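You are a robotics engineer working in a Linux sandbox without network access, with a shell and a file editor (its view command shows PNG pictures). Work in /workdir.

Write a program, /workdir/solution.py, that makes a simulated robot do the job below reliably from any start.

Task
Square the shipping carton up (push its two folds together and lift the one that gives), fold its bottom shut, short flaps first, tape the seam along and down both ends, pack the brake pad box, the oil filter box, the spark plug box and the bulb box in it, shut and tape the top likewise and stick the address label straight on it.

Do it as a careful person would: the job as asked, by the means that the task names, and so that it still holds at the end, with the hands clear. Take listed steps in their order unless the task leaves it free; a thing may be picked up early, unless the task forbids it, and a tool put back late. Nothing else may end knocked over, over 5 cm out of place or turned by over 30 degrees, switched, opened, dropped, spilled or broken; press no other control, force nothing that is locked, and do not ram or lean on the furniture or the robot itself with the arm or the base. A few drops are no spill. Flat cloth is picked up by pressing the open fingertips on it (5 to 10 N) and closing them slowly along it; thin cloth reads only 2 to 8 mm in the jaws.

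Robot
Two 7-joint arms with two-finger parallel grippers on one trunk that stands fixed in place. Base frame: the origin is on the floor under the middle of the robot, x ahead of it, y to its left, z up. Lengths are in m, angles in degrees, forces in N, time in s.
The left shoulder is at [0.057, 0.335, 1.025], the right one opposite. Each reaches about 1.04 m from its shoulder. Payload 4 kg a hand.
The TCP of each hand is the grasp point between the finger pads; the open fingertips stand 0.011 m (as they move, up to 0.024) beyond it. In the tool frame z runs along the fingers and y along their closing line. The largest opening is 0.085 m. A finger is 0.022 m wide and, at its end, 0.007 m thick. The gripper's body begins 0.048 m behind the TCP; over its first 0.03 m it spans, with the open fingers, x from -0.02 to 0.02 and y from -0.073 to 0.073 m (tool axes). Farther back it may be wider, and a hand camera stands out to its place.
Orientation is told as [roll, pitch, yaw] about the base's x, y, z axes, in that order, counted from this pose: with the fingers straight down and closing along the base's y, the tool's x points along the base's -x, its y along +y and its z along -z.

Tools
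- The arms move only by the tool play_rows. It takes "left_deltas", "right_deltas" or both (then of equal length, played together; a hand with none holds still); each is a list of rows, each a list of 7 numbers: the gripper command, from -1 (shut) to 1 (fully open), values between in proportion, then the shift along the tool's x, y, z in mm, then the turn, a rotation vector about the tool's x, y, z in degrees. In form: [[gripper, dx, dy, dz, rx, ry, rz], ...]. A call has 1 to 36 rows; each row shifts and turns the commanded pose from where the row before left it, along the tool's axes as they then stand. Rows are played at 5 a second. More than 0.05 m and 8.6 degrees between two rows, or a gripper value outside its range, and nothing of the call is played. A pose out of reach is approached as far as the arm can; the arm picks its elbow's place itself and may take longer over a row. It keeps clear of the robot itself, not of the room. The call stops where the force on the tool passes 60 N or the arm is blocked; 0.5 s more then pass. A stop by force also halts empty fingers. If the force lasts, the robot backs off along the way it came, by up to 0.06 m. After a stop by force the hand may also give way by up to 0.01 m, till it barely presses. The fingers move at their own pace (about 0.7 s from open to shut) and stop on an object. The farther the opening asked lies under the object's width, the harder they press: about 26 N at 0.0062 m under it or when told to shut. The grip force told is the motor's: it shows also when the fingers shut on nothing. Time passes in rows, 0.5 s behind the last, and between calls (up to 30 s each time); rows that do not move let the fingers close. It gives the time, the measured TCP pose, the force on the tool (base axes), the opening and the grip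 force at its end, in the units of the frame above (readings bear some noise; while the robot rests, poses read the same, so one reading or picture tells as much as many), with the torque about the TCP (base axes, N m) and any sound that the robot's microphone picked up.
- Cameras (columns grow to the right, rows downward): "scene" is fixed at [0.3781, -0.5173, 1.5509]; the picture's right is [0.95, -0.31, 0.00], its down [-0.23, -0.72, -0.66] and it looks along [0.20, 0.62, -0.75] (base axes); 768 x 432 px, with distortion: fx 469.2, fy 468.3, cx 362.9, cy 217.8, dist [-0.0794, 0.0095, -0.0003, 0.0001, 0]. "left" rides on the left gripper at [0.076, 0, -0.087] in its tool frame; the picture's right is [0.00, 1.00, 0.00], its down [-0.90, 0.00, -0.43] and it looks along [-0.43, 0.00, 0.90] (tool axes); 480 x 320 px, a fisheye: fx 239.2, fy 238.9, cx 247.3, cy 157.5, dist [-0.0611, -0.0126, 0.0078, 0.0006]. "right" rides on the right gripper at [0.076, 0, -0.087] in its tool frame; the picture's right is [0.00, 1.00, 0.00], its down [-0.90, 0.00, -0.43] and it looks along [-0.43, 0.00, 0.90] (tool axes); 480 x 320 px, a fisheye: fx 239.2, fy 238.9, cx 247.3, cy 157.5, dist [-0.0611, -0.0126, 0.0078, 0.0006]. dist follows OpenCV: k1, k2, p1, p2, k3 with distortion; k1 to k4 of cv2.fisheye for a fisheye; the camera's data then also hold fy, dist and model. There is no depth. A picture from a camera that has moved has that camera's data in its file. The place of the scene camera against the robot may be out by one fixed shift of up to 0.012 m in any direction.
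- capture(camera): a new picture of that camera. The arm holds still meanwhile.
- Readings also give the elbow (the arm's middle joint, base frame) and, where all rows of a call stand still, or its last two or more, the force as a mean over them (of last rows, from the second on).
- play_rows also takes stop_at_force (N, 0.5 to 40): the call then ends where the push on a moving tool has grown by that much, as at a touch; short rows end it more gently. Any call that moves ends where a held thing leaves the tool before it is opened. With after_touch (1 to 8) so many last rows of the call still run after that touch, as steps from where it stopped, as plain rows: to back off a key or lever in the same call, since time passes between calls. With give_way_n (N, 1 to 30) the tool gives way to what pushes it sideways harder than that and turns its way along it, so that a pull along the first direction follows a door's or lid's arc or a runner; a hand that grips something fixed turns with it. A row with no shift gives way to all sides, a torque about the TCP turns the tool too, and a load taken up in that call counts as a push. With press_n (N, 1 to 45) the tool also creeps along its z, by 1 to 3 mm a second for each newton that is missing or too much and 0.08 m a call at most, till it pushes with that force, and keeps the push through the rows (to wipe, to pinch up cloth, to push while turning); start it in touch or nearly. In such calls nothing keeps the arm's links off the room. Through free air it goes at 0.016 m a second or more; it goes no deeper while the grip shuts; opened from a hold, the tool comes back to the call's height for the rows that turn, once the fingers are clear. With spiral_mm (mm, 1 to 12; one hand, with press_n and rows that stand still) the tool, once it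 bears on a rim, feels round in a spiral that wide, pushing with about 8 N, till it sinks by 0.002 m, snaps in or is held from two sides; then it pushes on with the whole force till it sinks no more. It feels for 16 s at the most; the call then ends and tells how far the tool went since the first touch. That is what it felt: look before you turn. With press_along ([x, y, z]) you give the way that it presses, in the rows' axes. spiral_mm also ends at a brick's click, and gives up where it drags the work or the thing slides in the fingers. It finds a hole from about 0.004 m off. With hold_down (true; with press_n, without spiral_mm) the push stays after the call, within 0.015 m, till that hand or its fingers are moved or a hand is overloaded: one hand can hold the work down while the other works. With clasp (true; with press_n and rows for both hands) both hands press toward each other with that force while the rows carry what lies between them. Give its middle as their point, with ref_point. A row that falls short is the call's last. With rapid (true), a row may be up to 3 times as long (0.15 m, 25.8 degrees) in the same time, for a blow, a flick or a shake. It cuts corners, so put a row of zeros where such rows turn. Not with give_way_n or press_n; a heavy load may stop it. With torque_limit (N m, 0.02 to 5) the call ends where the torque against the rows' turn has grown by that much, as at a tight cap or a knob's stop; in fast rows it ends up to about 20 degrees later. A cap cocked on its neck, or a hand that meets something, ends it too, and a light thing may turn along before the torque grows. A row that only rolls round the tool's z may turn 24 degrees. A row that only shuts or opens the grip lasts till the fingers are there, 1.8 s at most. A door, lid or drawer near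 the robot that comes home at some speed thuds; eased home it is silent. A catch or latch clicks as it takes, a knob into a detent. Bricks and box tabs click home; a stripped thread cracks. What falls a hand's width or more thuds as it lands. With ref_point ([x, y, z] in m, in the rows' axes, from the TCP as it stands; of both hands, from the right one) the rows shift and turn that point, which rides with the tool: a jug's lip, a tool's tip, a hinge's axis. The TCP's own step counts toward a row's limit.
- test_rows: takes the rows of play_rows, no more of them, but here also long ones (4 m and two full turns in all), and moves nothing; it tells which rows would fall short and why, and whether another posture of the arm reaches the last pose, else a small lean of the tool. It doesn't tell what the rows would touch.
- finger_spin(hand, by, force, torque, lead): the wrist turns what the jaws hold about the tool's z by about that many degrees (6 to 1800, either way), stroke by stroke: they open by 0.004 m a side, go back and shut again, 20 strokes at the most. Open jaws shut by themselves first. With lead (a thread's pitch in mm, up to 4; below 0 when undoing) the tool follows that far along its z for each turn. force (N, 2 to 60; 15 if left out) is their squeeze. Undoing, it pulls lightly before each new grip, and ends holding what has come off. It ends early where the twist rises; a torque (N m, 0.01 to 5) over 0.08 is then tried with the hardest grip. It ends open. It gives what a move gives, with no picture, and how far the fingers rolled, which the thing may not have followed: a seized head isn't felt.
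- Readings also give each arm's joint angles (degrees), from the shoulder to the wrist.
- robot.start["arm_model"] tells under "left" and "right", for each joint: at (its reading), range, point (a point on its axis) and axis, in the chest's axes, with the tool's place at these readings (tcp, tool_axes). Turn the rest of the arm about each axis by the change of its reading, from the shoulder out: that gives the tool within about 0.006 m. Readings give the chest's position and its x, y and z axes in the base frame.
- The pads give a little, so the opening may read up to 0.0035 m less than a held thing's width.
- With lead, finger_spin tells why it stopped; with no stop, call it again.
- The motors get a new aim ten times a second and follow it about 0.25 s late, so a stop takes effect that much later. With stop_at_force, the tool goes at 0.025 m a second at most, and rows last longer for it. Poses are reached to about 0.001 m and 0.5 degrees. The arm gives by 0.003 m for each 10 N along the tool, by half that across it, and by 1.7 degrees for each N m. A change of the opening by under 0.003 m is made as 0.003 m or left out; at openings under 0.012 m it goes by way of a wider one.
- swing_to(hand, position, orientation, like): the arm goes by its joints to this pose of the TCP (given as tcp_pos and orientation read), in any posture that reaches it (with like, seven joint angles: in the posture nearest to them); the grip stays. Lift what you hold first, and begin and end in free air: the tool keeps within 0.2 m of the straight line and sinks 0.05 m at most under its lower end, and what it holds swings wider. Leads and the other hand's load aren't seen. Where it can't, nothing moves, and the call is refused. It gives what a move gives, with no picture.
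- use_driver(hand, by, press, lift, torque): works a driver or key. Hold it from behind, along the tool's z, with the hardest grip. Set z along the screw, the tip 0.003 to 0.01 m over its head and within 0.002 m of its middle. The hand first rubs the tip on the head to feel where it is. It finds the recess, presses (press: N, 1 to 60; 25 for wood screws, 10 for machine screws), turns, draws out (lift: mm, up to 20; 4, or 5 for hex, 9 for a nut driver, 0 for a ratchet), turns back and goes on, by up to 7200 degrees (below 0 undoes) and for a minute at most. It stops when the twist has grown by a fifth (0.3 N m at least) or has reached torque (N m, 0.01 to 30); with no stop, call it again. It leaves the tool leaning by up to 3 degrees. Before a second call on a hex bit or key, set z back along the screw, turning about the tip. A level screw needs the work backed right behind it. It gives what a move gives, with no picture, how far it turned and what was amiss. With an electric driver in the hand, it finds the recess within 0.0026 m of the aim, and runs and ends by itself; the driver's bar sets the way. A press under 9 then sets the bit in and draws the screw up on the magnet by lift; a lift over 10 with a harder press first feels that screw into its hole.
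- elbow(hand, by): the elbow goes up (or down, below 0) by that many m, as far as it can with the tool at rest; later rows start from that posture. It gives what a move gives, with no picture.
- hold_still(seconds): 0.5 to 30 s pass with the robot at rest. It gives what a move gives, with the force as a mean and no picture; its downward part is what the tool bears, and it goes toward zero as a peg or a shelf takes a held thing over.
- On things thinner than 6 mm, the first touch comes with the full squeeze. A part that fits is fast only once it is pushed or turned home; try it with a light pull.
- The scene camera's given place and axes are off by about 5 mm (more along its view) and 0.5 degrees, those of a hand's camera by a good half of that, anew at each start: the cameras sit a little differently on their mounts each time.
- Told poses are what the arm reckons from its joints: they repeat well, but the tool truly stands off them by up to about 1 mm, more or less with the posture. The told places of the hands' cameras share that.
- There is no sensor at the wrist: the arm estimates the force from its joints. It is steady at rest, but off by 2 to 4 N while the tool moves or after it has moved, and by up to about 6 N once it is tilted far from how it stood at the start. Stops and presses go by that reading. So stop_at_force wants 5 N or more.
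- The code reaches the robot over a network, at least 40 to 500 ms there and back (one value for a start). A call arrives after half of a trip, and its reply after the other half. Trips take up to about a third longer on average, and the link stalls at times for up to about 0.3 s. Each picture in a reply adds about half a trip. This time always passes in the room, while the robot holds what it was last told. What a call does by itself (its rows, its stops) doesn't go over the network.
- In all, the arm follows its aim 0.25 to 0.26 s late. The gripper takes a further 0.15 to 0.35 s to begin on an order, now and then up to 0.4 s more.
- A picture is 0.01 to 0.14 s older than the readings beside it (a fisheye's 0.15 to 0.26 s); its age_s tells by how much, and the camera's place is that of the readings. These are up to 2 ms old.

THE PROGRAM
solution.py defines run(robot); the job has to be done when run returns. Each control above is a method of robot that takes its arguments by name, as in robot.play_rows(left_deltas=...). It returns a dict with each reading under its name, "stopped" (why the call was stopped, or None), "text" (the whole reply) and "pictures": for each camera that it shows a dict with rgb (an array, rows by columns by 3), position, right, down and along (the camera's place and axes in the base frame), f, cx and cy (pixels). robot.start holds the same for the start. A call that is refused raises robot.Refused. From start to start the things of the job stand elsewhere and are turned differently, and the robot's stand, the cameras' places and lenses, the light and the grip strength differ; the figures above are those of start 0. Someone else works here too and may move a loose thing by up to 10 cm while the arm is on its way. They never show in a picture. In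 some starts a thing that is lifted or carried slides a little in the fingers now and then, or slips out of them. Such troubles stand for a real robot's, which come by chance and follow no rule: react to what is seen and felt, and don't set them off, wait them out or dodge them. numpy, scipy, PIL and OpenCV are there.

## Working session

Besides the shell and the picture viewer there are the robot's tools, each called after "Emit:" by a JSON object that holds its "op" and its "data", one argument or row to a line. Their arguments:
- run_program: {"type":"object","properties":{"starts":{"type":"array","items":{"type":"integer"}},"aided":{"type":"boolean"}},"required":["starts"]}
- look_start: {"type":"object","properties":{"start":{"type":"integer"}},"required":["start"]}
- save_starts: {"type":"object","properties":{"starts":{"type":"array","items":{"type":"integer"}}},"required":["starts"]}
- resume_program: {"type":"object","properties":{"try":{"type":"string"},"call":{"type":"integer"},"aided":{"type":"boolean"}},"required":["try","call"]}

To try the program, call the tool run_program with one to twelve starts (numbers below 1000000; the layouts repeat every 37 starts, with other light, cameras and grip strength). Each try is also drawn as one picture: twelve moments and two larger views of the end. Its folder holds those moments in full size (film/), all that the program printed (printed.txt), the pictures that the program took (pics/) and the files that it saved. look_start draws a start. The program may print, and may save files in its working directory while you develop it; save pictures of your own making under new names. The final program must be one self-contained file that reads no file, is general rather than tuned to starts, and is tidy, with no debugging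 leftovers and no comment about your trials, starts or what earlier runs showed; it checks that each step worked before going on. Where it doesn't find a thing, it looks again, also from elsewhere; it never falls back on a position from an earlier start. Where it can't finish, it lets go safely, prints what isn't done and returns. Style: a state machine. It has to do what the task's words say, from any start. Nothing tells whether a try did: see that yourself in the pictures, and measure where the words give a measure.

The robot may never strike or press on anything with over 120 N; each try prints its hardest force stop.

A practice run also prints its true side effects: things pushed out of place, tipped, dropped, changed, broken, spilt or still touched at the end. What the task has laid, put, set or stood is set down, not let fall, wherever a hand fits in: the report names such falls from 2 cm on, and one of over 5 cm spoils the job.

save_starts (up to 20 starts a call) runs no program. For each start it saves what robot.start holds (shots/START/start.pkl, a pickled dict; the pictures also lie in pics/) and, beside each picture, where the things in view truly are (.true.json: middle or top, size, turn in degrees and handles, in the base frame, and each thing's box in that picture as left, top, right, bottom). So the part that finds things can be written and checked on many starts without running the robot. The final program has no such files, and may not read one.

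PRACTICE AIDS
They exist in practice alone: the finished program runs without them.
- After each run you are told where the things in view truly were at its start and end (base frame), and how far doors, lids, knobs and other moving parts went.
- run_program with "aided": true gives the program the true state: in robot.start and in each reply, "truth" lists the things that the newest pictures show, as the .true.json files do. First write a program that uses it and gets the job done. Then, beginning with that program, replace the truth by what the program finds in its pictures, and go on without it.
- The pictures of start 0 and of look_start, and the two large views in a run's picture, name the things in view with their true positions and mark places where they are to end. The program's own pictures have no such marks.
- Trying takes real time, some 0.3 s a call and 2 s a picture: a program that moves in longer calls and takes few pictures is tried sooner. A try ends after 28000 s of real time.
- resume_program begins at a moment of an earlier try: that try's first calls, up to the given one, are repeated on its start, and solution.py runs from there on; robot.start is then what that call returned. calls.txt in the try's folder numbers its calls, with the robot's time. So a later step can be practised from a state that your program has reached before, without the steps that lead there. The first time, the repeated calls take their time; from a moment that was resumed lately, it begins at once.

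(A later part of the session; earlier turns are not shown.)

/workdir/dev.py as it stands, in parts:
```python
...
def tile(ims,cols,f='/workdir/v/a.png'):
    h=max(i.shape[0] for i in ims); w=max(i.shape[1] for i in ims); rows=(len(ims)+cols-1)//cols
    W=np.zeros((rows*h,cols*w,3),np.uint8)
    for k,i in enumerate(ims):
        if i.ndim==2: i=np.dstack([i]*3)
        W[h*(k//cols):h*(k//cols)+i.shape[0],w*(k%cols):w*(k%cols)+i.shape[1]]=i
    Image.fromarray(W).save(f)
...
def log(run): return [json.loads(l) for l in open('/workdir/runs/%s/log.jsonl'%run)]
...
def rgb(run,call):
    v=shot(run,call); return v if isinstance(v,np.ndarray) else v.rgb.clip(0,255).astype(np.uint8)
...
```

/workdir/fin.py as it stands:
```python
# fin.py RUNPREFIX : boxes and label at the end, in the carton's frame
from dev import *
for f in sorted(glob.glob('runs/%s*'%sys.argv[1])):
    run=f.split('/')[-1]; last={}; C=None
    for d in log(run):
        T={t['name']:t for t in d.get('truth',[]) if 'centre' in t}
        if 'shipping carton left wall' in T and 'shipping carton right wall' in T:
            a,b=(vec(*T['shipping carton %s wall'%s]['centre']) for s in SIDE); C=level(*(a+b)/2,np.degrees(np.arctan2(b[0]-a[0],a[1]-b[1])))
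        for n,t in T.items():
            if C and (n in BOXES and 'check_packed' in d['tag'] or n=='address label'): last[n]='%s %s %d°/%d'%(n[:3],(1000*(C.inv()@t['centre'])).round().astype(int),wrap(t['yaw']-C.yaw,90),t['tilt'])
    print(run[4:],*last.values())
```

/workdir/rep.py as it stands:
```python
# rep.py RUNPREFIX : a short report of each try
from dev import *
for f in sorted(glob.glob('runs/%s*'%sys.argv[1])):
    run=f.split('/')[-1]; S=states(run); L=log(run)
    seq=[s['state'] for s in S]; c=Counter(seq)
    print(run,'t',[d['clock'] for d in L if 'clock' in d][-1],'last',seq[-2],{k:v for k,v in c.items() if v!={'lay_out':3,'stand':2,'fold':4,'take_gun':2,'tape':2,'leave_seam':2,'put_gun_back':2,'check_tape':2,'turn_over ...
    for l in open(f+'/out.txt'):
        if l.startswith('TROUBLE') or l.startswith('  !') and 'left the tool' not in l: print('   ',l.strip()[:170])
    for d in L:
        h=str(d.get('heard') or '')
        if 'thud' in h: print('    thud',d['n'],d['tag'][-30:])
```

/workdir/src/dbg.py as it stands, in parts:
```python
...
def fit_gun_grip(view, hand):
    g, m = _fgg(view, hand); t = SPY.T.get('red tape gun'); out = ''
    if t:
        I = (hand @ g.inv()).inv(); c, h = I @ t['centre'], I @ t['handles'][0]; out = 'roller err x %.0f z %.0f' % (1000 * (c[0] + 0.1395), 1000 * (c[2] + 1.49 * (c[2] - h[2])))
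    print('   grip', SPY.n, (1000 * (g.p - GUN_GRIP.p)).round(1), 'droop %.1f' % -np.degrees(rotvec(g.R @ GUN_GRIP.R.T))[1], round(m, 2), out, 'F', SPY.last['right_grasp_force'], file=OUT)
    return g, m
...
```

Emit:
{"op": "run_program", "data": {
  "starts": [27,23,28,29,31,34,1,32],
  "aided": true
}}

```text
start 27: the program ran to its end; ended at 1467 s after 610 calls; force stops 0; side effects: none; picture: runs/064_start27/film.png
truly, at the start (base frame, m): shipping carton middle [0.615, 0.01, 0.742], turned -90.0 degrees; brake pad box middle [0.503, 0.173, 0.755], turned -166.0 degrees; shipping carton inside top [0.572, 0.01, 0.818], turned -90.0 degrees; oil filter box middle [0.507, 0.302, 0.764], turned -110.0 degrees; spark plug box middle [0.626, 0.233, 0.753], turned -80.0 degrees; bulb box middle [0.611, 0.362, 0.759], turned -93.0 degrees; address label middle [0.753, 0.24, 0.815], turned -104.0 degrees; shipping carton back bottom flap middle [0.528, -0.14, 0.751], turned to 0.0 degrees (shut 90.0, open 0.0); shipping carton front bottom flap middle [0.528, 0.01, 0.742], turned to 0.0 degrees (shut 90.0, open 0.0); shipping carton right bottom flap middle [0.532, -0.175, 0.744], turned to -0.0 degrees (shut 90.0, open 0.0); shipping carton left bottom flap middle [0.532, 0.045, 0.748], turned to 0.0 degrees (shut 90.0, open 0.0); shipping carton back wall middle [0.614, -0.14, 0.751], turned to 178.0 degrees (shut 90.0, open 0.0); shipping carton right wall middle [0.614, -0.175, 0.744], turned to 2.0 degrees (shut 90.0, open 0.0); shipping carton left wall middle [0.615, 0.045, 0.748], turned to 2.0 degrees (shut 90.0, open 0.0); label feeder middle [0.756, 0.239, 0.777], turned -104.0 degrees; shipping carton back top flap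 middle [0.701, -0.14, 0.751], turned to 0.0 degrees (shut 90.0, open 0.0)
truly, at the end (base frame, m): shipping carton middle [0.623, -0.126, 0.79], turned -91.0 degrees; address label middle [0.588, -0.127, 0.84], turned -180.0 degrees; red tape gun middle [0.655, -0.444, 0.769], turned -10.0 degrees; shipping carton left top flap middle [0.548, -0.052, 0.834], turned to 90.0 degrees (shut 90.0, open 0.0); shipping carton back top flap middle [0.508, -0.125, 0.838], turned to 90.2 degrees (shut 90.0, open 0.0); shipping carton right wall middle [0.545, -0.237, 0.79], turned to 89.8 degrees (shut 90.0, open 0.0); shipping carton right top flap middle [0.545, -0.199, 0.834], turned to 90.0 degrees (shut 90.0, open 0.0); shipping carton left wall middle [0.548, -0.014, 0.79], turned to 89.8 degrees (shut 90.0, open 0.0); shipping carton front top flap middle [0.585, -0.126, 0.838], turned to 90.3 degrees (shut 90.0, open 0.0); shipping carton back wall middle [0.47, -0.125, 0.79], turned to 90.2 degrees (shut 90.0, open 0.0); label feeder middle [0.748, 0.241, 0.777], turned -104.0 degrees; polishing cloth middle [0.973, -0.451, 0.757], its own corners [[0.946, -0.309, 0.741], [0.953, -0.431, 0.741], [0.91, -0.571, 0.741], [1.068, -0.551, 0.741]], 33% lying open
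truly, parts that move: shipping carton back bottom flap turns from 90 (shut) to 0 (open) degrees: 0 at the start, 0 to 90.3 on the way, 90 at the end; shipping carton front bottom flap turns from 90 (shut) to 0 (open) degrees: 0 at the start, 0 to 90.3 on the way, 90 at the end; shipping carton right bottom flap turns from 90 (shut) to 0 (open) degrees: -0 at the start, -0 to 93.7 on the way, 89.7 at the end; shipping carton left bottom flap turns from 90 (shut) to 0 (open) degrees: 0 at the start, 0 to 108 on the way, 89.7 at the end; shipping carton back wall turns from 90 (shut) to 0 (open) degrees: 178 at the start, 47.5 to 178 on the way, 90.2 at the end; shipping carton right wall turns from 90 (shut) to 0 (open) degrees: 2 at the start, 2 to 132.5 on the way, 89.8 at the end; shipping carton left wall turns from 90 (shut) to 0 (open) degrees: 2 at the start, 2 to 132.5 on the way, 89.8 at the end; shipping carton back top flap turns from 90 (shut) to 0 (open) degrees: 0 at the start, -1.6 to 90.3 on the way, 90.2 at the end

start 23: the program ran to its end; ended at 915 s after 432 calls; force stops 0; side effects: none; picture: runs/064_start23/film.png
truly, at the start (base frame, m): shipping carton middle [0.594, 0.041, 0.742], turned -83.0 degrees; brake pad box middle [0.51, 0.225, 0.755], turned -71.0 degrees; shipping carton inside top [0.552, 0.035, 0.818], turned -83.0 degrees; oil filter box middle [0.521, 0.328, 0.764], turned -102.0 degrees; spark plug box middle [0.612, 0.243, 0.753], turned 149.0 degrees; bulb box middle [0.618, 0.375, 0.759], turned -69.0 degrees; address label middle [0.742, 0.256, 0.815], turned -79.0 degrees; shipping carton front bottom flap middle [0.508, 0.03, 0.742], turned to 0.0 degrees (shut 90.0, open 0.0);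 shipping carton back bottom flap middle [0.527, -0.119, 0.751], turned to 0.0 degrees (shut 90.0, open 0.0); shipping carton left bottom flap middle [0.508, 0.065, 0.748], turned to 0.0 degrees (shut 90.0, open 0.0); shipping carton right bottom flap middle [0.536, -0.153, 0.744], turned to -0.0 degrees (shut 90.0, open 0.0); shipping carton left wall middle [0.59, 0.076, 0.748], turned to 2.0 degrees (shut 90.0, open 0.0); shipping carton back wall middle [0.613, -0.108, 0.751], turned to 178.0 degrees (shut 90.0, open 0.0); label feeder middle [0.745, 0.256, 0.777], turned -79.0 degrees; shipping carton right wall middle [0.618, -0.143, 0.744], turned to 2.0 degrees (shut 90.0, open 0.0); shipping carton left top flap middle [0.671, 0.086, 0.748], turned to 0.0 degrees (shut 90.0, open 0.0)
truly, at the end (base frame, m): shipping carton middle [0.627, -0.069, 0.79], turned -91.0 degrees; address label middle [0.588, -0.072, 0.84], turned 178.0 degrees; red tape gun middle [0.667, -0.38, 0.769], turned 20.0 degrees; shipping carton left top flap middle [0.552, 0.006, 0.834], turned to 90.0 degrees (shut 90.0, open 0.0); shipping carton back top flap middle [0.511, -0.067, 0.838], turned to 90.2 degrees (shut 90.0, open 0.0); shipping carton front top flap middle [0.589, -0.068, 0.838], turned to 90.3 degrees (shut 90.0, open 0.0); shipping carton right wall middle [0.547, -0.179, 0.79], turned to 89.8 degrees (shut 90.0, open 0.0); shipping carton right top flap middle [0.548, -0.141, 0.834], turned to 90.0 degrees (shut 90.0, open 0.0); shipping carton back wall middle [0.473, -0.066, 0.79], turned to 90.2 degrees (shut 90.0, open 0.0); label feeder middle [0.731, 0.255, 0.777], turned -79.0 degrees; polishing cloth middle [0.973, -0.451, 0.757], its own corners [[0.946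, -0.309, 0.741], [0.953, -0.431, 0.741], [0.91, -0.571, 0.741], [1.068, -0.551, 0.741]], 33% lying open
truly, parts that move: shipping carton front bottom flap turns from 90 (shut) to 0 (open) degrees: 0 at the start, 0 to 90.3 on the way, 90 at the end; shipping carton back bottom flap turns from 90 (shut) to 0 (open) degrees: 0 at the start, 0 to 90.3 on the way, 90 at the end; shipping carton left bottom flap turns from 90 (shut) to 0 (open) degrees: 0 at the start, 0 to 104.6 on the way, 89.7 at the end; shipping carton right bottom flap turns from 90 (shut) to 0 (open) degrees: -0 at the start, -0 to 94 on the way, 89.7 at the end; shipping carton left wall turns from 90 (shut) to 0 (open) degrees: 2 at the start, 2 to 132.3 on the way, 89.8 at the end; shipping carton back wall turns from 90 (shut) to 0 (open) degrees: 178 at the start, 47.7 to 178 on the way, 90.2 at the end; shipping carton right wall turns from 90 (shut) to 0 (open) degrees: 2 at the start, 2 to 132.3 on the way, 89.8 at the end; shipping carton left top flap turns from 90 (shut) to 0 (open) degrees: 0 at the start, 0 to 108.1 on the way, 90 at the end

start 28: the program ran to its end; ended at 870 s after 430 calls; force stops 0; side effects: none; picture: runs/064_start28/film.png
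truly, at the start (base frame, m): shipping carton middle [0.584, 0.041, 0.742], turned -99.0 degrees; brake pad box middle [0.509, 0.227, 0.755], turned 33.0 degrees; shipping carton inside top [0.542, 0.048, 0.818], turned -99.0 degrees; oil filter box middle [0.511, 0.351, 0.764], turned -87.0 degrees; spark plug box middle [0.621, 0.249, 0.753], turned 178.0 degrees; bulb box middle [0.604, 0.379, 0.759], turned -73.0 degrees; address label middle [0.771, 0.237, 0.815], turned -75.0 degrees; shipping carton back bottom flap middle [0.475, -0.093, 0.751], turned to 0.0 degrees (shut 90.0, open 0.0); shipping carton right bottom flap middle [0.473, -0.129, 0.744], turned to -0.0 degrees (shut 90.0, open 0.0); shipping carton front bottom flap middle [0.498, 0.055, 0.742], turned to 0.0 degrees (shut 90.0, open 0.0); shipping carton left bottom flap middle [0.508, 0.089, 0.748], turned to 0.0 degrees (shut 90.0, open 0.0); shipping carton back wall middle [0.56, -0.107, 0.751], turned to 178.0 degrees (shut 90.0, open 0.0); shipping carton right wall middle [0.555, -0.142, 0.744], turned to 2.0 degrees (shut 90.0, open 0.0); shipping carton left wall middle [0.589, 0.076, 0.748], turned to 2.0 degrees (shut 90.0, open 0.0); shipping carton back top flap middle [0.645, -0.12, 0.751], turned to 0.0 degrees (shut 90.0, open 0.0); shipping carton right top flap middle [0.636, -0.154, 0.744], turned to -0.0 degrees (shut 90.0, open 0.0)
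truly, at the end (base frame, m): shipping carton middle [0.627, -0.063, 0.79], turned -91.0 degrees; address label middle [0.59, -0.067, 0.84], turned 178.0 degrees; red tape gun middle [0.718, -0.338, 0.769], turned -14.0 degrees; shipping carton left top flap middle [0.551, 0.012, 0.834], turned to 90.0 degrees (shut 90.0, open 0.0); shipping carton right wall middle [0.547, -0.174, 0.79], turned to 89.8 degrees (shut 90.0, open 0.0); shipping carton right top flap middle [0.548, -0.136, 0.834], turned to 90.0 degrees (shut 90.0, open 0.0); shipping carton back top flap middle [0.511, -0.061, 0.838], turned to 90.2 degrees (shut 90.0, open 0.0); shipping carton front top flap middle [0.588, -0.063, 0.838], turned to 90.3 degrees (shut 90.0, open 0.0); shipping carton back wall middle [0.473, -0.06, 0.79], turned to 90.2 degrees (shut 90.0, open 0.0); polishing cloth middle [0.973, -0.451, 0.757], its own corners [[0.946, -0.309, 0.741], [0.953, -0.431, 0.741], [0.91, -0.571, 0.741], [1.068, -0.551, 0.741]], 33% lying open; label feeder middle [0.761, 0.236, 0.777], turned -75.0 degrees; green work shorts middle [0.951, -0.115, 0.77], its own corners (two of the hem, then the upper outer ends) [[0.902, -0.106, 0.741], [0.906, -0.218, 0.741], [1.024, -0.239, 0.744], [1.048, -0.098, 0.743]], the middle of its top edge [0.974, -0.196, 0.741], 19% lying open
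truly, parts that move: shipping carton back bottom flap turns from 90 (shut) to 0 (open) degrees: 0 at the start, 0 to 90.3 on the way, 90 at the end; shipping carton right bottom flap turns from 90 (shut) to 0 (open) degrees: -0 at the start, -0 to 95.1 on the way, 89.7 at the end; shipping carton front bottom flap turns from 90 (shut) to 0 (open) degrees: 0 at the start, 0 to 90.3 on the way, 90 at the end; shipping carton left bottom flap turns from 90 (shut) to 0 (open) degrees: 0 at the start, 0 to 104.5 on the way, 89.7 at the end; shipping carton back wall turns from 90 (shut) to 0 (open) degrees: 178 at the start, 47.4 to 178 on the way, 90.2 at the end; shipping carton right wall turns from 90 (shut) to 0 (open) degrees: 2 at the start, 2 to 132.6 on the way, 89.8 at the end; shipping carton left wall turns from 90 (shut) to 0 (open) degrees: 2 at the start, 2 to 132.6 on the way, 89.8 at the end; shipping carton back top flap turns from 90 (shut) to 0 (open) degrees: 0 at the start, -0.3 to 90.3 on the way, 90.2 at the end

start 29: the program ran to its end; ended at 1117 s after 462 calls; force stops 0; side effects: none; picture: runs/064_start29/film.png
truly, at the start (base frame, m): brake pad box middle [0.482, 0.182, 0.755], turned 145.0 degrees; shipping carton inside top [0.572, 0.01, 0.818], turned -90.0 degrees; oil filter box middle [0.51, 0.315, 0.764], turned -113.0 degrees; spark plug box middle [0.594, 0.219, 0.753], turned -141.0 degrees; bulb box middle [0.601, 0.337, 0.759], turned -75.0 degrees; address label middle [0.771, 0.219, 0.815], turned -115.0 degrees; shipping carton back bottom flap middle [0.528, -0.14, 0.751], turned to 0.0 degrees (shut 90.0, open 0.0); shipping carton right bottom flap middle [0.532, -0.175, 0.744],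 turned to -0.0 degrees (shut 90.0, open 0.0); shipping carton front bottom flap middle [0.528, 0.01, 0.742], turned to 0.0 degrees (shut 90.0, open 0.0); shipping carton back wall middle [0.614, -0.14, 0.751], turned to 178.0 degrees (shut 90.0, open 0.0); shipping carton left bottom flap middle [0.532, 0.045, 0.748], turned to 0.0 degrees (shut 90.0, open 0.0); shipping carton right wall middle [0.614, -0.175, 0.744], turned to 2.0 degrees (shut 90.0, open 0.0); shipping carton left wall middle [0.615, 0.045, 0.748], turned to 2.0 degrees (shut 90.0, open 0.0); shipping carton back top flap middle [0.701, -0.14, 0.751], turned to 0.0 degrees (shut 90.0, open 0.0)
truly, at the end (base frame, m): shipping carton middle [0.62, -0.079, 0.79], turned -91.0 degrees; address label middle [0.584, -0.081, 0.84], turned 179.0 degrees; red tape gun middle [0.638, -0.366, 0.769], turned 29.0 degrees; shipping carton left top flap middle [0.545, -0.004, 0.834], turned to 90.0 degrees (shut 90.0, open 0.0); shipping carton back top flap middle [0.505, -0.077, 0.838], turned to 90.2 degrees (shut 90.0, open 0.0); shipping carton right wall middle [0.541, -0.19, 0.79], turned to 89.9 degrees (shut 90.0, open 0.0); shipping carton right top flap middle [0.542, -0.152, 0.834], turned to 90.0 degrees (shut 90.0, open 0.0); shipping carton front top flap middle [0.582, -0.079, 0.838], turned to 90.3 degrees (shut 90.0, open 0.0); shipping carton back wall middle [0.466, -0.076, 0.79], turned to 90.1 degrees (shut 90.0, open 0.0); label feeder middle [0.762, 0.222, 0.777], turned -115.0 degrees
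truly, parts that move: shipping carton back bottom flap turns from 90 (shut) to 0 (open) degrees: 0 at the start, 0 to 90.3 on the way, 90 at the end; shipping carton right bottom flap turns from 90 (shut) to 0 (open) degrees: -0 at the start, -0 to 94 on the way, 89.7 at the end; shipping carton front bottom flap turns from 90 (shut) to 0 (open) degrees: 0 at the start, 0 to 90.3 on the way, 90 at the end; shipping carton back wall turns from 90 (shut) to 0 (open) degrees: 178 at the start, 47.4 to 178 on the way, 90.1 at the end; shipping carton left bottom flap turns from 90 (shut) to 0 (open) degrees: 0 at the start, 0 to 104.9 on the way, 89.7 at the end; shipping carton right wall turns from 90 (shut) to 0 (open) degrees: 2 at the start, 2 to 132.6 on the way, 89.9 at the end; shipping carton left wall turns from 90 (shut) to 0 (open) degrees: 2 at the start, 2 to 132.6 on the way, 89.9 at the end; shipping carton back top flap turns from 90 (shut) to 0 (open) degrees: 0 at the start, -1.5 to 90.3 on the way, 90.2 at the end
take_gun: the tape gun slipped out of the fingers
take_gun: the tape gun had fallen on its face

start 31: the program ran to its end; ended at 866 s after 424 calls; force stops 0; side effects: none; picture: runs/064_start31/film.png
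truly, at the start (base frame, m): brake pad box middle [0.482, 0.241, 0.755], turned -22.0 degrees; shipping carton inside top [0.572, 0.01, 0.818], turned -90.0 degrees; oil filter box middle [0.52, 0.335, 0.764], turned -102.0 degrees; spark plug box middle [0.591, 0.231, 0.753], turned -73.0 degrees; bulb box middle [0.61, 0.335, 0.759], turned -81.0 degrees; address label middle [0.762, 0.255, 0.815], turned -90.0 degrees; shipping carton front bottom flap middle [0.528, 0.01, 0.742], turned to 0.0 degrees (shut 90.0, open 0.0); shipping carton left bottom flap middle [0.532, 0.045, 0.748], turned to 0.0 degrees (shut 90.0, open 0.0); shipping carton back bottom flap middle [0.528, -0.14, 0.751], turned to 0.0 degrees (shut 90.0, open 0.0); shipping carton right bottom flap middle [0.532, -0.175, 0.744], turned to -0.0 degrees (shut 90.0, open 0.0); shipping carton left wall middle [0.615, 0.045, 0.748], turned to 2.0 degrees (shut 90.0, open 0.0); shipping carton back wall middle [0.614, -0.14, 0.751], turned to 178.0 degrees (shut 90.0, open 0.0); shipping carton right wall middle [0.614, -0.175, 0.744], turned to 2.0 degrees (shut 90.0, open 0.0); label feeder middle [0.765, 0.255, 0.777], turned -90.0 degrees; shipping carton left top flap middle [0.697, 0.045, 0.748], turned to 0.0 degrees (shut 90.0, open 0.0); shipping carton front top flap middle [0.701, 0.01, 0.742], turned to 0.0 degrees (shut 90.0, open 0.0)
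truly, at the end (base frame, m): shipping carton middle [0.621, -0.075, 0.79], turned -92.0 degrees; address label middle [0.586, -0.076, 0.84], turned 178.0 degrees; red tape gun middle [0.643, -0.392, 0.769], turned 1.0 degrees; shipping carton left top flap middle [0.547, 0.001, 0.834], turned to 90.0 degrees (shut 90.0, open 0.0); shipping carton back top flap middle [0.506, -0.072, 0.838], turned to 90.2 degrees (shut 90.0, open 0.0); shipping carton right wall middle [0.541, -0.184, 0.79], turned to 89.7 degrees (shut 90.0, open 0.0); shipping carton front top flap middle [0.583, -0.073, 0.838], turned to 90.3 degrees (shut 90.0, open 0.0); shipping carton right top flap middle [0.542, -0.146, 0.834], turned to 90.0 degrees (shut 90.0, open 0.0); shipping carton back wall middle [0.468, -0.07, 0.79], turned to 90.3 degrees (shut 90.0, open 0.0); label feeder middle [0.752, 0.255, 0.777], turned -90.0 degrees
truly, parts that move: shipping carton front bottom flap turns from 90 (shut) to 0 (open) degrees: 0 at the start, 0 to 90.3 on the way, 90 at the end; shipping carton left bottom flap turns from 90 (shut) to 0 (open) degrees: 0 at the start, 0 to 105.1 on the way, 89.7 at the end; shipping carton back bottom flap turns from 90 (shut) to 0 (open) degrees: 0 at the start, 0 to 90.3 on the way, 90 at the end; shipping carton right bottom flap turns from 90 (shut) to 0 (open) degrees: -0 at the start, -0 to 95.6 on the way, 89.7 at the end; shipping carton left wall turns from 90 (shut) to 0 (open) degrees: 2 at the start, 2 to 133.5 on the way, 89.7 at the end; shipping carton back wall turns from 90 (shut) to 0 (open) degrees: 178 at the start, 46.5 to 178 on the way, 90.3 at the end; shipping carton right wall turns from 90 (shut) to 0 (open) degrees: 2 at the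 start, 2 to 133.5 on the way, 89.7 at the end; shipping carton left top flap turns from 90 (shut) to 0 (open) degrees: 0 at the start, 0 to 109.3 on the way, 90 at the end

start 34: the program ran to its end; ended at 832 s after 412 calls; force stops 0; side effects: none; picture: runs/064_start34/film.png
truly, at the start (base frame, m): brake pad box middle [0.525, 0.227, 0.755], turned -92.0 degrees; shipping carton inside top [0.546, 0.048, 0.818], turned -98.0 degrees; oil filter box middle [0.502, 0.343, 0.764], turned -75.0 degrees; spark plug box middle [0.62, 0.237, 0.753], turned 160.0 degrees; bulb box middle [0.596, 0.377, 0.759], turned -75.0 degrees; address label middle [0.77, 0.284, 0.815], turned -84.0 degrees; shipping carton back bottom flap middle [0.481, -0.094, 0.751], turned to 0.0 degrees (shut 90.0, open 0.0); shipping carton right bottom flap middle [0.48, -0.13, 0.744], turned to -0.0 degrees (shut 90.0, open 0.0); shipping carton back wall middle [0.566, -0.107, 0.751], turned to 178.0 degrees (shut 90.0, open 0.0); shipping carton right wall middle [0.561, -0.142, 0.744], turned to 2.0 degrees (shut 90.0, open 0.0); shipping carton front bottom flap middle [0.502, 0.054, 0.742], turned to 0.0 degrees (shut 90.0, open 0.0); shipping carton left bottom flap middle [0.511, 0.088, 0.748], turned to 0.0 degrees (shut 90.0, open 0.0); shipping carton back top flap middle [0.652, -0.119, 0.751], turned to 0.0 degrees (shut 90.0, open 0.0); shipping carton left wall middle [0.593, 0.077, 0.748], turned to 2.0 degrees (shut 90.0, open 0.0); shipping carton right top flap middle [0.643, -0.153, 0.744], turned to -0.0 degrees (shut 90.0, open 0.0); shipping carton front top flap middle [0.673, 0.03, 0.742], turned to 0.0 degrees (shut 90.0, open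 0.0)
truly, at the end (base frame, m): shipping carton middle [0.622, -0.045, 0.79], turned -91.0 degrees; address label middle [0.586, -0.047, 0.84], turned 178.0 degrees; red tape gun middle [0.65, -0.333, 0.769], turned 7.0 degrees; shipping carton left top flap middle [0.547, 0.031, 0.834], turned to 90.0 degrees (shut 90.0, open 0.0); shipping carton right wall middle [0.543, -0.155, 0.79], turned to 89.8 degrees (shut 90.0, open 0.0); shipping carton right top flap middle [0.543, -0.117, 0.834], turned to 90.0 degrees (shut 90.0, open 0.0); shipping carton back top flap middle [0.506, -0.042, 0.838], turned to 90.2 degrees (shut 90.0, open 0.0); shipping carton left wall middle [0.547, 0.069, 0.79], turned to 89.8 degrees (shut 90.0, open 0.0); shipping carton front top flap middle [0.584, -0.044, 0.838], turned to 90.3 degrees (shut 90.0, open 0.0); shipping carton back wall middle [0.468, -0.041, 0.79], turned to 90.2 degrees (shut 90.0, open 0.0); label feeder middle [0.759, 0.283, 0.777], turned -84.0 degrees
truly, parts that move: shipping carton back bottom flap turns from 90 (shut) to 0 (open) degrees: 0 at the start, 0 to 90.3 on the way, 90 at the end; shipping carton right bottom flap turns from 90 (shut) to 0 (open) degrees: -0 at the start, -0 to 94.7 on the way, 89.7 at the end; shipping carton back wall turns from 90 (shut) to 0 (open) degrees: 178 at the start, 47.1 to 178 on the way, 90.2 at the end; shipping carton right wall turns from 90 (shut) to 0 (open) degrees: 2 at the start, 2 to 132.9 on the way, 89.8 at the end; shipping carton front bottom flap turns from 90 (shut) to 0 (open) degrees: 0 at the start, 0 to 90.3 on the way, 90 at the end; shipping carton left bottom flap turns from 90 (shut) to 0 (open) degrees: 0 at the start, 0 to 104.4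 on the way, 89.7 at the end; shipping carton back top flap turns from 90 (shut) to 0 (open) degrees: 0 at the start, -0.2 to 90.3 on the way, 90.2 at the end; shipping carton left wall turns from 90 (shut) to 0 (open) degrees: 2 at the start, 2 to 132.9 on the way, 89.8 at the end

start 1: the program ran to its end; ended at 958 s after 420 calls; force stops 0; side effects: none; picture: runs/064_start1/film.png
truly, at the start (base frame, m): brake pad box middle [0.501, 0.22, 0.755], turned -23.0 degrees; shipping carton inside top [0.53, 0.007, 0.818], turned -89.0 degrees; oil filter box middle [0.523, 0.359, 0.764], turned -110.0 degrees; spark plug box middle [0.612, 0.189, 0.753], turned -41.0 degrees; bulb box middle [0.606, 0.295, 0.759], turned -96.0 degrees; address label middle [0.743, 0.247, 0.815], turned -84.0 degrees; shipping carton back wall middle [0.576, -0.142, 0.751], turned to 178.0 degrees (shut 90.0, open 0.0); shipping carton back bottom flap middle [0.49, -0.144, 0.751], turned to 0.0 degrees (shut 90.0, open 0.0); shipping carton front bottom flap middle [0.486, 0.006, 0.742], turned to 0.0 degrees (shut 90.0, open 0.0); shipping carton left wall middle [0.571, 0.043, 0.748], turned to 2.0 degrees (shut 90.0, open 0.0); shipping carton left bottom flap middle [0.489, 0.041, 0.748], turned to 0.0 degrees (shut 90.0, open 0.0); shipping carton back top flap middle [0.662, -0.14, 0.751], turned to 0.0 degrees (shut 90.0, open 0.0); shipping carton front top flap middle [0.659, 0.01, 0.742], turned to 0.0 degrees (shut 90.0, open 0.0); shipping carton left top flap middle [0.654, 0.045, 0.748], turned to 0.0 degrees (shut 90.0, open 0.0); label feeder middle [0.746, 0.248, 0.777], turned -84.0 degrees
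truly, at the end (base frame, m): shipping carton middle [0.627, -0.116, 0.79], turned -91.0 degrees; address label middle [0.591, -0.118, 0.84], turned 178.0 degrees; red tape gun middle [0.71, -0.437, 0.769], turned -18.0 degrees; shipping carton left top flap middle [0.552, -0.041, 0.834], turned to 90.0 degrees (shut 90.0, open 0.0); shipping carton back top flap middle [0.511, -0.114, 0.838], turned to 90.2 degrees (shut 90.0, open 0.0); shipping carton left wall middle [0.553, -0.003, 0.79], turned to 89.8 degrees (shut 90.0, open 0.0); shipping carton right wall middle [0.547, -0.226, 0.79], turned to 89.8 degrees (shut 90.0, open 0.0); shipping carton front top flap middle [0.589, -0.115, 0.838], turned to 90.3 degrees (shut 90.0, open 0.0); shipping carton right top flap middle [0.548, -0.188, 0.834], turned to 90.0 degrees (shut 90.0, open 0.0); shipping carton back wall middle [0.473, -0.113, 0.79], turned to 90.2 degrees (shut 90.0, open 0.0); polishing cloth middle [0.973, -0.451, 0.757], its own corners [[0.946, -0.309, 0.741], [0.953, -0.431, 0.741], [0.91, -0.571, 0.741], [1.068, -0.551, 0.741]], 33% lying open; label feeder middle [0.732, 0.246, 0.777], turned -84.0 degrees
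truly, parts that move: shipping carton back wall turns from 90 (shut) to 0 (open) degrees: 178 at the start, 47 to 178 on the way, 90.2 at the end; shipping carton back bottom flap turns from 90 (shut) to 0 (open) degrees: 0 at the start, 0 to 90.3 on the way, 90 at the end; shipping carton front bottom flap turns from 90 (shut) to 0 (open) degrees: 0 at the start, 0 to 90.3 on the way, 90 at the end; shipping carton left wall turns from 90 (shut) to 0 (open) degrees: 2 at the start, 2 to 133 on the way, 89.8 at the end; shipping carton left bottom flap turns from 90 (shut) to 0 (open) degrees: 0 at the start, 0 to 109.5 on the way, 89.7 at the end; shipping carton back top flap turns from 90 (shut) to 0 (open) degrees: 0 at the start, -1.5 to 90.3 on the way, 90.2 at the end; shipping carton front top flap turns from 90 (shut) to 0 (open) degrees: 0 at the start, -2 to 90.4 on the way, 90.3 at the end; shipping carton left top flap turns from 90 (shut) to 0 (open) degrees: 0 at the start, 0 to 109.5 on the way, 90 at the end

start 32: the program ran to its end; ended at 896 s after 420 calls; force stops 0; side effects: none; picture: runs/064_start32/film.png
truly, at the start (base frame, m): brake pad box middle [0.64, 0.22, 0.755], turned 91.0 degrees; shipping carton inside top [0.649, 0.027, 0.818], turned -100.0 degrees; oil filter box middle [0.615, 0.332, 0.764], turned -112.0 degrees; spark plug box middle [0.722, 0.204, 0.753], turned -71.0 degrees; bulb box middle [0.719, 0.377, 0.759], turned -81.0 degrees; address label middle [0.861, 0.202, 0.815], turned -108.0 degrees; shipping carton back bottom flap middle [0.58, -0.113, 0.751], turned to 0.0 degrees (shut 90.0, open 0.0); door middle [0.101, 0.522, 0.999], turned to 0.0 degrees (shut 0.0, open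 100.0); shipping carton right bottom flap middle [0.577, -0.148, 0.744], turned to -0.0 degrees (shut 90.0, open 0.0); shipping carton left bottom flap middle [0.616, 0.069, 0.748], turned to 0.0 degrees (shut 90.0, open 0.0)
truly, at the end (base frame, m): shipping carton middle [0.725, -0.1, 0.79], turned -90.0 degrees; address label middle [0.688, -0.102, 0.84], turned 179.0 degrees; red tape gun middle [0.734, -0.391, 0.769], turned 7.0 degrees; shipping carton left top flap middle [0.648, -0.026, 0.834], turned to 90.0 degrees (shut 90.0, open 0.0); shipping carton right wall middle [0.647, -0.211, 0.79], turned to 89.8 degrees (shut 90.0, open 0.0); shipping carton right top flap middle [0.648, -0.173, 0.834], turned to 90.0 degrees (shut 90.0, open 0.0); shipping carton back top flap middle [0.609, -0.099, 0.838], turned to 90.2 degrees (shut 90.0, open 0.0); shipping carton front top flap middle [0.687, -0.099, 0.838], turned to 90.3 degrees (shut 90.0, open 0.0); shipping carton back wall middle [0.571, -0.099, 0.79], turned to 90.2 degrees (shut 90.0, open 0.0); label feeder middle [0.849, 0.204, 0.777], turned -108.0 degrees
truly, parts that move: shipping carton back bottom flap turns from 90 (shut) to 0 (open) degrees: 0 at the start, 0 to 90.3 on the way, 90 at the end; door turns from 0 (shut) to 100 (open) degrees: 0 at the start, 0 to 0 on the way, 0 at the end; shipping carton right bottom flap turns from 90 (shut) to 0 (open) degrees: -0 at the start, -0 to 91.2 on the way, 89.7 at the end; shipping carton left bottom flap turns from 90 (shut) to 0 (open) degrees: 0 at the start, 0 to 103.9 on the way, 89.7 at the end; shipping carton right top flap turns from 90 (shut) to 0 (open) degrees: -0 at the start, -0 to 90.8 on the way, 90 at the end; shipping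 carton back top flap turns from 90 (shut) to 0 (open) degrees: 0 at the start, -1 to 90.3 on the way, 90.2 at the end; shipping carton right wall turns from 90 (shut) to 0 (open) degrees: 2 at the start, 2 to 132.6 on the way, 89.8 at the end; shipping carton back wall turns from 90 (shut) to 0 (open) degrees: 178 at the start, 47.4 to 178 on the way, 90.2 at the end
```

```bash
cd /workdir && cp -r src old/src_064 && python3 rep.py 064 | cut -c1-170 | uniq -f2 | grep -v "pack_box:"; python3 fin.py 064 | cut -c1-200; grep "grip\|^#" runs/064_start27/out.txt | cut -c1-80 | tr '\n' ';' | sed 's/call [0-9]* t [0-9.]*//g; s/roller err//g; s/   */ /g' | cut -c1-2600
```

```text
064_start1 t 956.9 last tidy_up {'lay_out': 2}
064_start23 t 914.3 last tidy_up {}
064_start27 t 1466.0 last tidy_up {'take_gun': 4, 'tape': 4, 'leave_seam': 4, 'put_gun_back': 4, 'check_tape': 4, 'take_box': 5}
064_start28 t 870.0 last tidy_up {}
064_start29 t 1116.2 last tidy_up {'take_gun': 4}
    TROUBLE 327 the tape gun slipped out of the fingers [('take_gun', 1400), ('lift_gun', 1276), ('move', 317)]
    TROUBLE 348 the tape gun had fallen on its face [('take_gun', 1400), ('lift_gun', 1283)]
    thud 327 91/take_gun:1400/lift_gun:1276
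064_start31 t 865.5 last tidy_up {}
064_start32 t 896.2 last tidy_up {}
064_start34 t 831.7 last tidy_up {'lay_out': 2}
start1 add [41 -2 50] 0°/0 bra [ 28  57 -28] 0°/0 oil [-31 -14 -20] 0°/4 spa [-38  61 -30] -3°/0 bul [ 30 -66 -24] 0°/0
start23 add [39 -4 50] 0°/0 bra [ 27  55 -28] 0°/0 oil [-31 -18 -20] 1°/5 spa [-38  57 -30] -1°/0 bul [ 31 -69 -24] 0°/0
start27 add [42 -1 50] 0°/0 bra [ 27  54 -28] -1°/0 oil [-34 -18 -20] 0°/5 spa [-39  58 -30] -3°/0 bul [ 31 -67 -24] 0°/0
start28 add [41 -4 50] 0°/0 bra [ 27  56 -28] 0°/0 oil [-30 -14 -20] 3°/4 spa [-39  58 -30] 0°/0 bul [ 30 -66 -24] 0°/0
start29 add [41 -2 50] 0°/0 bra [ 27  56 -28] 0°/0 oil [-33 -14 -20] 0°/4 spa [-39  59 -30] 0°/0 bul [ 32 -66 -24] 0°/0
start31 add [42 -2 50] 0°/0 bra [ 27  56 -28] 0°/0 oil [-34 -15 -20] 1°/4 spa [-41  59 -30] 0°/0 bul [ 34 -65 -24] 0°/0
start32 add [41 -2 50] 0°/0 bra [ 28  55 -28] -1°/0 oil [-30 -15 -20] 1°/4 spa [-41  59 -30] 0°/0 bul [ 30 -66 -24] 0°/0
start34 add [41 -3 50] 0°/0 bra [ 24  55 -28] -1°/0 oil [-31 -15 -20] 1°/4 spa [-37  58 -30] 0°/0 bul [ 30 -66 -24] 0°/0
# survey ;# lay_out ;# lay_out ;# square ;# check_boxes ;# lay_out ;# stand ;# stand ;# fold ;# fold ;# take_gun ;# tape ; grip 104 [-2.3 0. -1.5] droop 10.2 0.87 x 1 z 2 F 20.4; grip 110 [-1.9 0. -1.7] droop 10.2 0.87 x 1 z 2 F 21.0; grip 112 [-2.4 0. 0.2] droop 9.1 0.85 x 0 z 3 F 21.3; grip 116 [-2.4 0. -0. ] droop 9.0 0.85 x 0 z 3 F 20.4; grip 121 [-1.5 0. 0.4] droop 3.3 0.88 x -0 z 4 F 20.5; grip 123 [-0.7 0. 2.1] droop 0.3 0.8 x -0 z 1 F 20.6; grip 125 [1.1 0. 2.2] droop -1.4 0.78 x 0 z -4 F 20.4; grip 130 [-1.2 0. -0.5] droop 1.3 0.7 x -0 z 1 F 21.1; grip 132 [-1.8 0. -2.6] droop 1.1 0.71 x 0 z 5 F 20.4;# leave_seam ;# put_gun_back ; grip 140 [-7.4 0. -0.8] droop 12.1 0.86 x -0 z -1 F 20.1;# check_tape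 ;# take_gun ;# tape ; grip 189 [-4. 0. -2.3] droop 13.4 0.87 x 1 z 2 F 20.4; grip 195 [-2.7 0. -2.6] droop 13.0 0.86 x 1 z 3 F 20.8; grip 197 [-3.5 0. -0. ] droop 12.2 0.84 x 1 z 2 F 21.3; grip 201 [-4.4 0. -2.8] droop 13.0 0.86 x 1 z 3 F 21.0; grip 205 [-3.6 0. -2.1] droop 13.6 0.85 x 1 z 3 F 20.8; grip 207 [-3.9 0. -1.7] droop 13.6 0.84 x 1 z 3 F 20.4; grip 209 [-3.2 0. -3.2] droop 14.4 0.83 x 1 z 4 F 21.1; grip 214 [-3.7 0. -4.5] droop 14.0 0.71 x 1 z 3 F 20.9; grip 216 [-3.9 0. -5. ] droop 13.7 0.69 x 2 z 3 F 20.5;# leave_seam ;# put_gun_back ; grip 226 [-4.7 0. -2.2] droop 13.0 0.86 x 0 z 1 F 20.7;# check_tape ;# turn_over ;# turn_over ;# take_box ;# pack_box ;# check_packed ;# take_box ;# pack_box ;# check_packed ;# take_box ;# pack_box ;# check_packed ;# take_box ;# free_box ;# take_box ;# pack_box ;# check_packed ;# fold ;# fold ;# take_gun ;# tape ; grip 431 [-2.9 0. -2.3] droop 11.4 0.87 x 1 z 1 F 20.9; grip 437 [-2.7 0. -0.6] droop 10.6 0.87 x 1 z 2 F 21.2; grip 439 [-2.7 0. 0.9] droop 9.9 0.84 x 1 z 2 F 20.4; grip 443 [-2.7 0. -0.8] droop 10.4 0.85 x 1 z 2 F 21.6; grip 447 [-2. 0. -0.5] droop 6.5 0.87 x 0 z 4 F 21.0; grip 449 [-1.5 0. 1.6] droop 4.9 0.86 x 0 z 2 F 21.5; grip 451 [-0.4 0. -0.3] droop 4.9 0.78 x 1 z 3 F 20.9; grip 456 [-0.3 0. -1.7] droop 4.7 0.78 x 1 z 5 F 20.5; grip 458 [-1.5 0. -1.8] droop 3.3 0.77 x -0 z 4 F 20.9;# leave_seam ;# put_gun_back ; grip 466 [-4.5 0. -1.6] droop 14.0 0.86 x 0 z 1 F 21.0;# check_tape ;# take_gun ;# tape ; grip 516 [-3.5 0. 0.8] droop 18.9 0.85 x 1 z 2 F 21.4; grip 522 [-2.8 0. 0.6] droop 18.9 0.85 x 2 z 1 F 21.0; grip 524 [-2.7 0. 1.1] droop 18.7 0.85 x 2 z 1 F 20.6; grip 528 [-3.1 0. 0.1] droop 19.1 0.84 x 2 z 3 F 20.9; grip 532 [-2.7 0. 0.8] droop 19.5 0.83 x 2 z 1 F 21.1; grip 534 [-2.6 0. 1.3] droop 20.9 0.81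 x 1 z 3 F 20.6; grip 536 [-2.5 0. 1. ] droop 21.3 0.81 x 2 z 4 F 20.7; grip 541 [
```

```bash
cd /workdir && cat > t.py <<'E'
from dev import *
run='064_start27'; L=log(run)
caps=[d['n'] for d in L if d['name']=='capture' and 'taped' in d['tag']]; print(caps)
for d in L:
    if 108<=d['n']<=134 and 'right_tcp_pos' in d: print(d['n'],d['tag'][-24:],np.round(d['right_force']),np.round(d['left_force']),d.get('heard') or '')
tile([rgb(run,n) for n in [116,121,125]+caps[:2]+[132]+caps[4:6]+[447]],3)
E
python3 t.py
```

```text
[162, 163, 248, 249, 488, 489, 573, 574]
108 /tape:1416/lead_gun:1246 [ 1.  1. -8.] [-3. -2. 16.] 
109 /tape:1417/lay_tape:1257 [ 5. -3. -8.] [-3. -2. 16.] 
111 /tape:1417/lay_tape:1265 [ 5. -4. -6.] [-3. -2. 16.] rip
113 /tape:1417/lay_tape:1265 [  3.  -3. -10.] [-3. -2. 17.] rip
114 /tape:1418/lead_gun:1246 [ 6. -3. -5.] [-2. -2. 16.] rip
115 /tape:1419/lay_tape:1257 [ 6. -4.  4.] [-2. -2. 16.] 
117 /tape:1419/lay_tape:1265 [ 1.  0. -1.] [-2. -2. 16.] 
118 /tape:1420/hold_lid:1238 [ 1.  1. -6.] [ 0. -2.  0.] 
119 /tape:1420/hold_lid:1238 [0. 2. 1.] [-3.  2. 17.] 
120 /tape:1421/lay_tape:1257 [-1.  2.  5.] [-3.  2. 17.] 
122 /tape:1421/lay_tape:1265 [ 2.  0. -3.] [-3.  2. 17.] snap, rip, rip, rip
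124 /tape:1421/lay_tape:1265 [ 3. -1. -1.] [-2.  3. 16.] rip, rip
126 /tape:1421/lay_tape:1265 [ 0. -0. -2.] [-2.  3. 17.] rip
127 /tape:1422/hold_lid:1238 [ 0.  0. -2.] [-4.  2. 16.] 
128 /tape:1423/lead_gun:1246 [-0.  2. -9.] [-4.  2. 14.] 
129 /tape:1424/lay_tape:1257 [ -2.   4. -10.] [-2.  1. 12.] rip
131 /tape:1424/lay_tape:1265 [-4.  4. -8.] [-2.  1. 12.] rip
133 /tape:1424/lay_tape:1265 [-4.  4. -9.] [-1.  0. 12.] rip
134 _seam:1431/lead_gun:1246 [ 1.  0. -9.] [-2.  0. 12.] 
```

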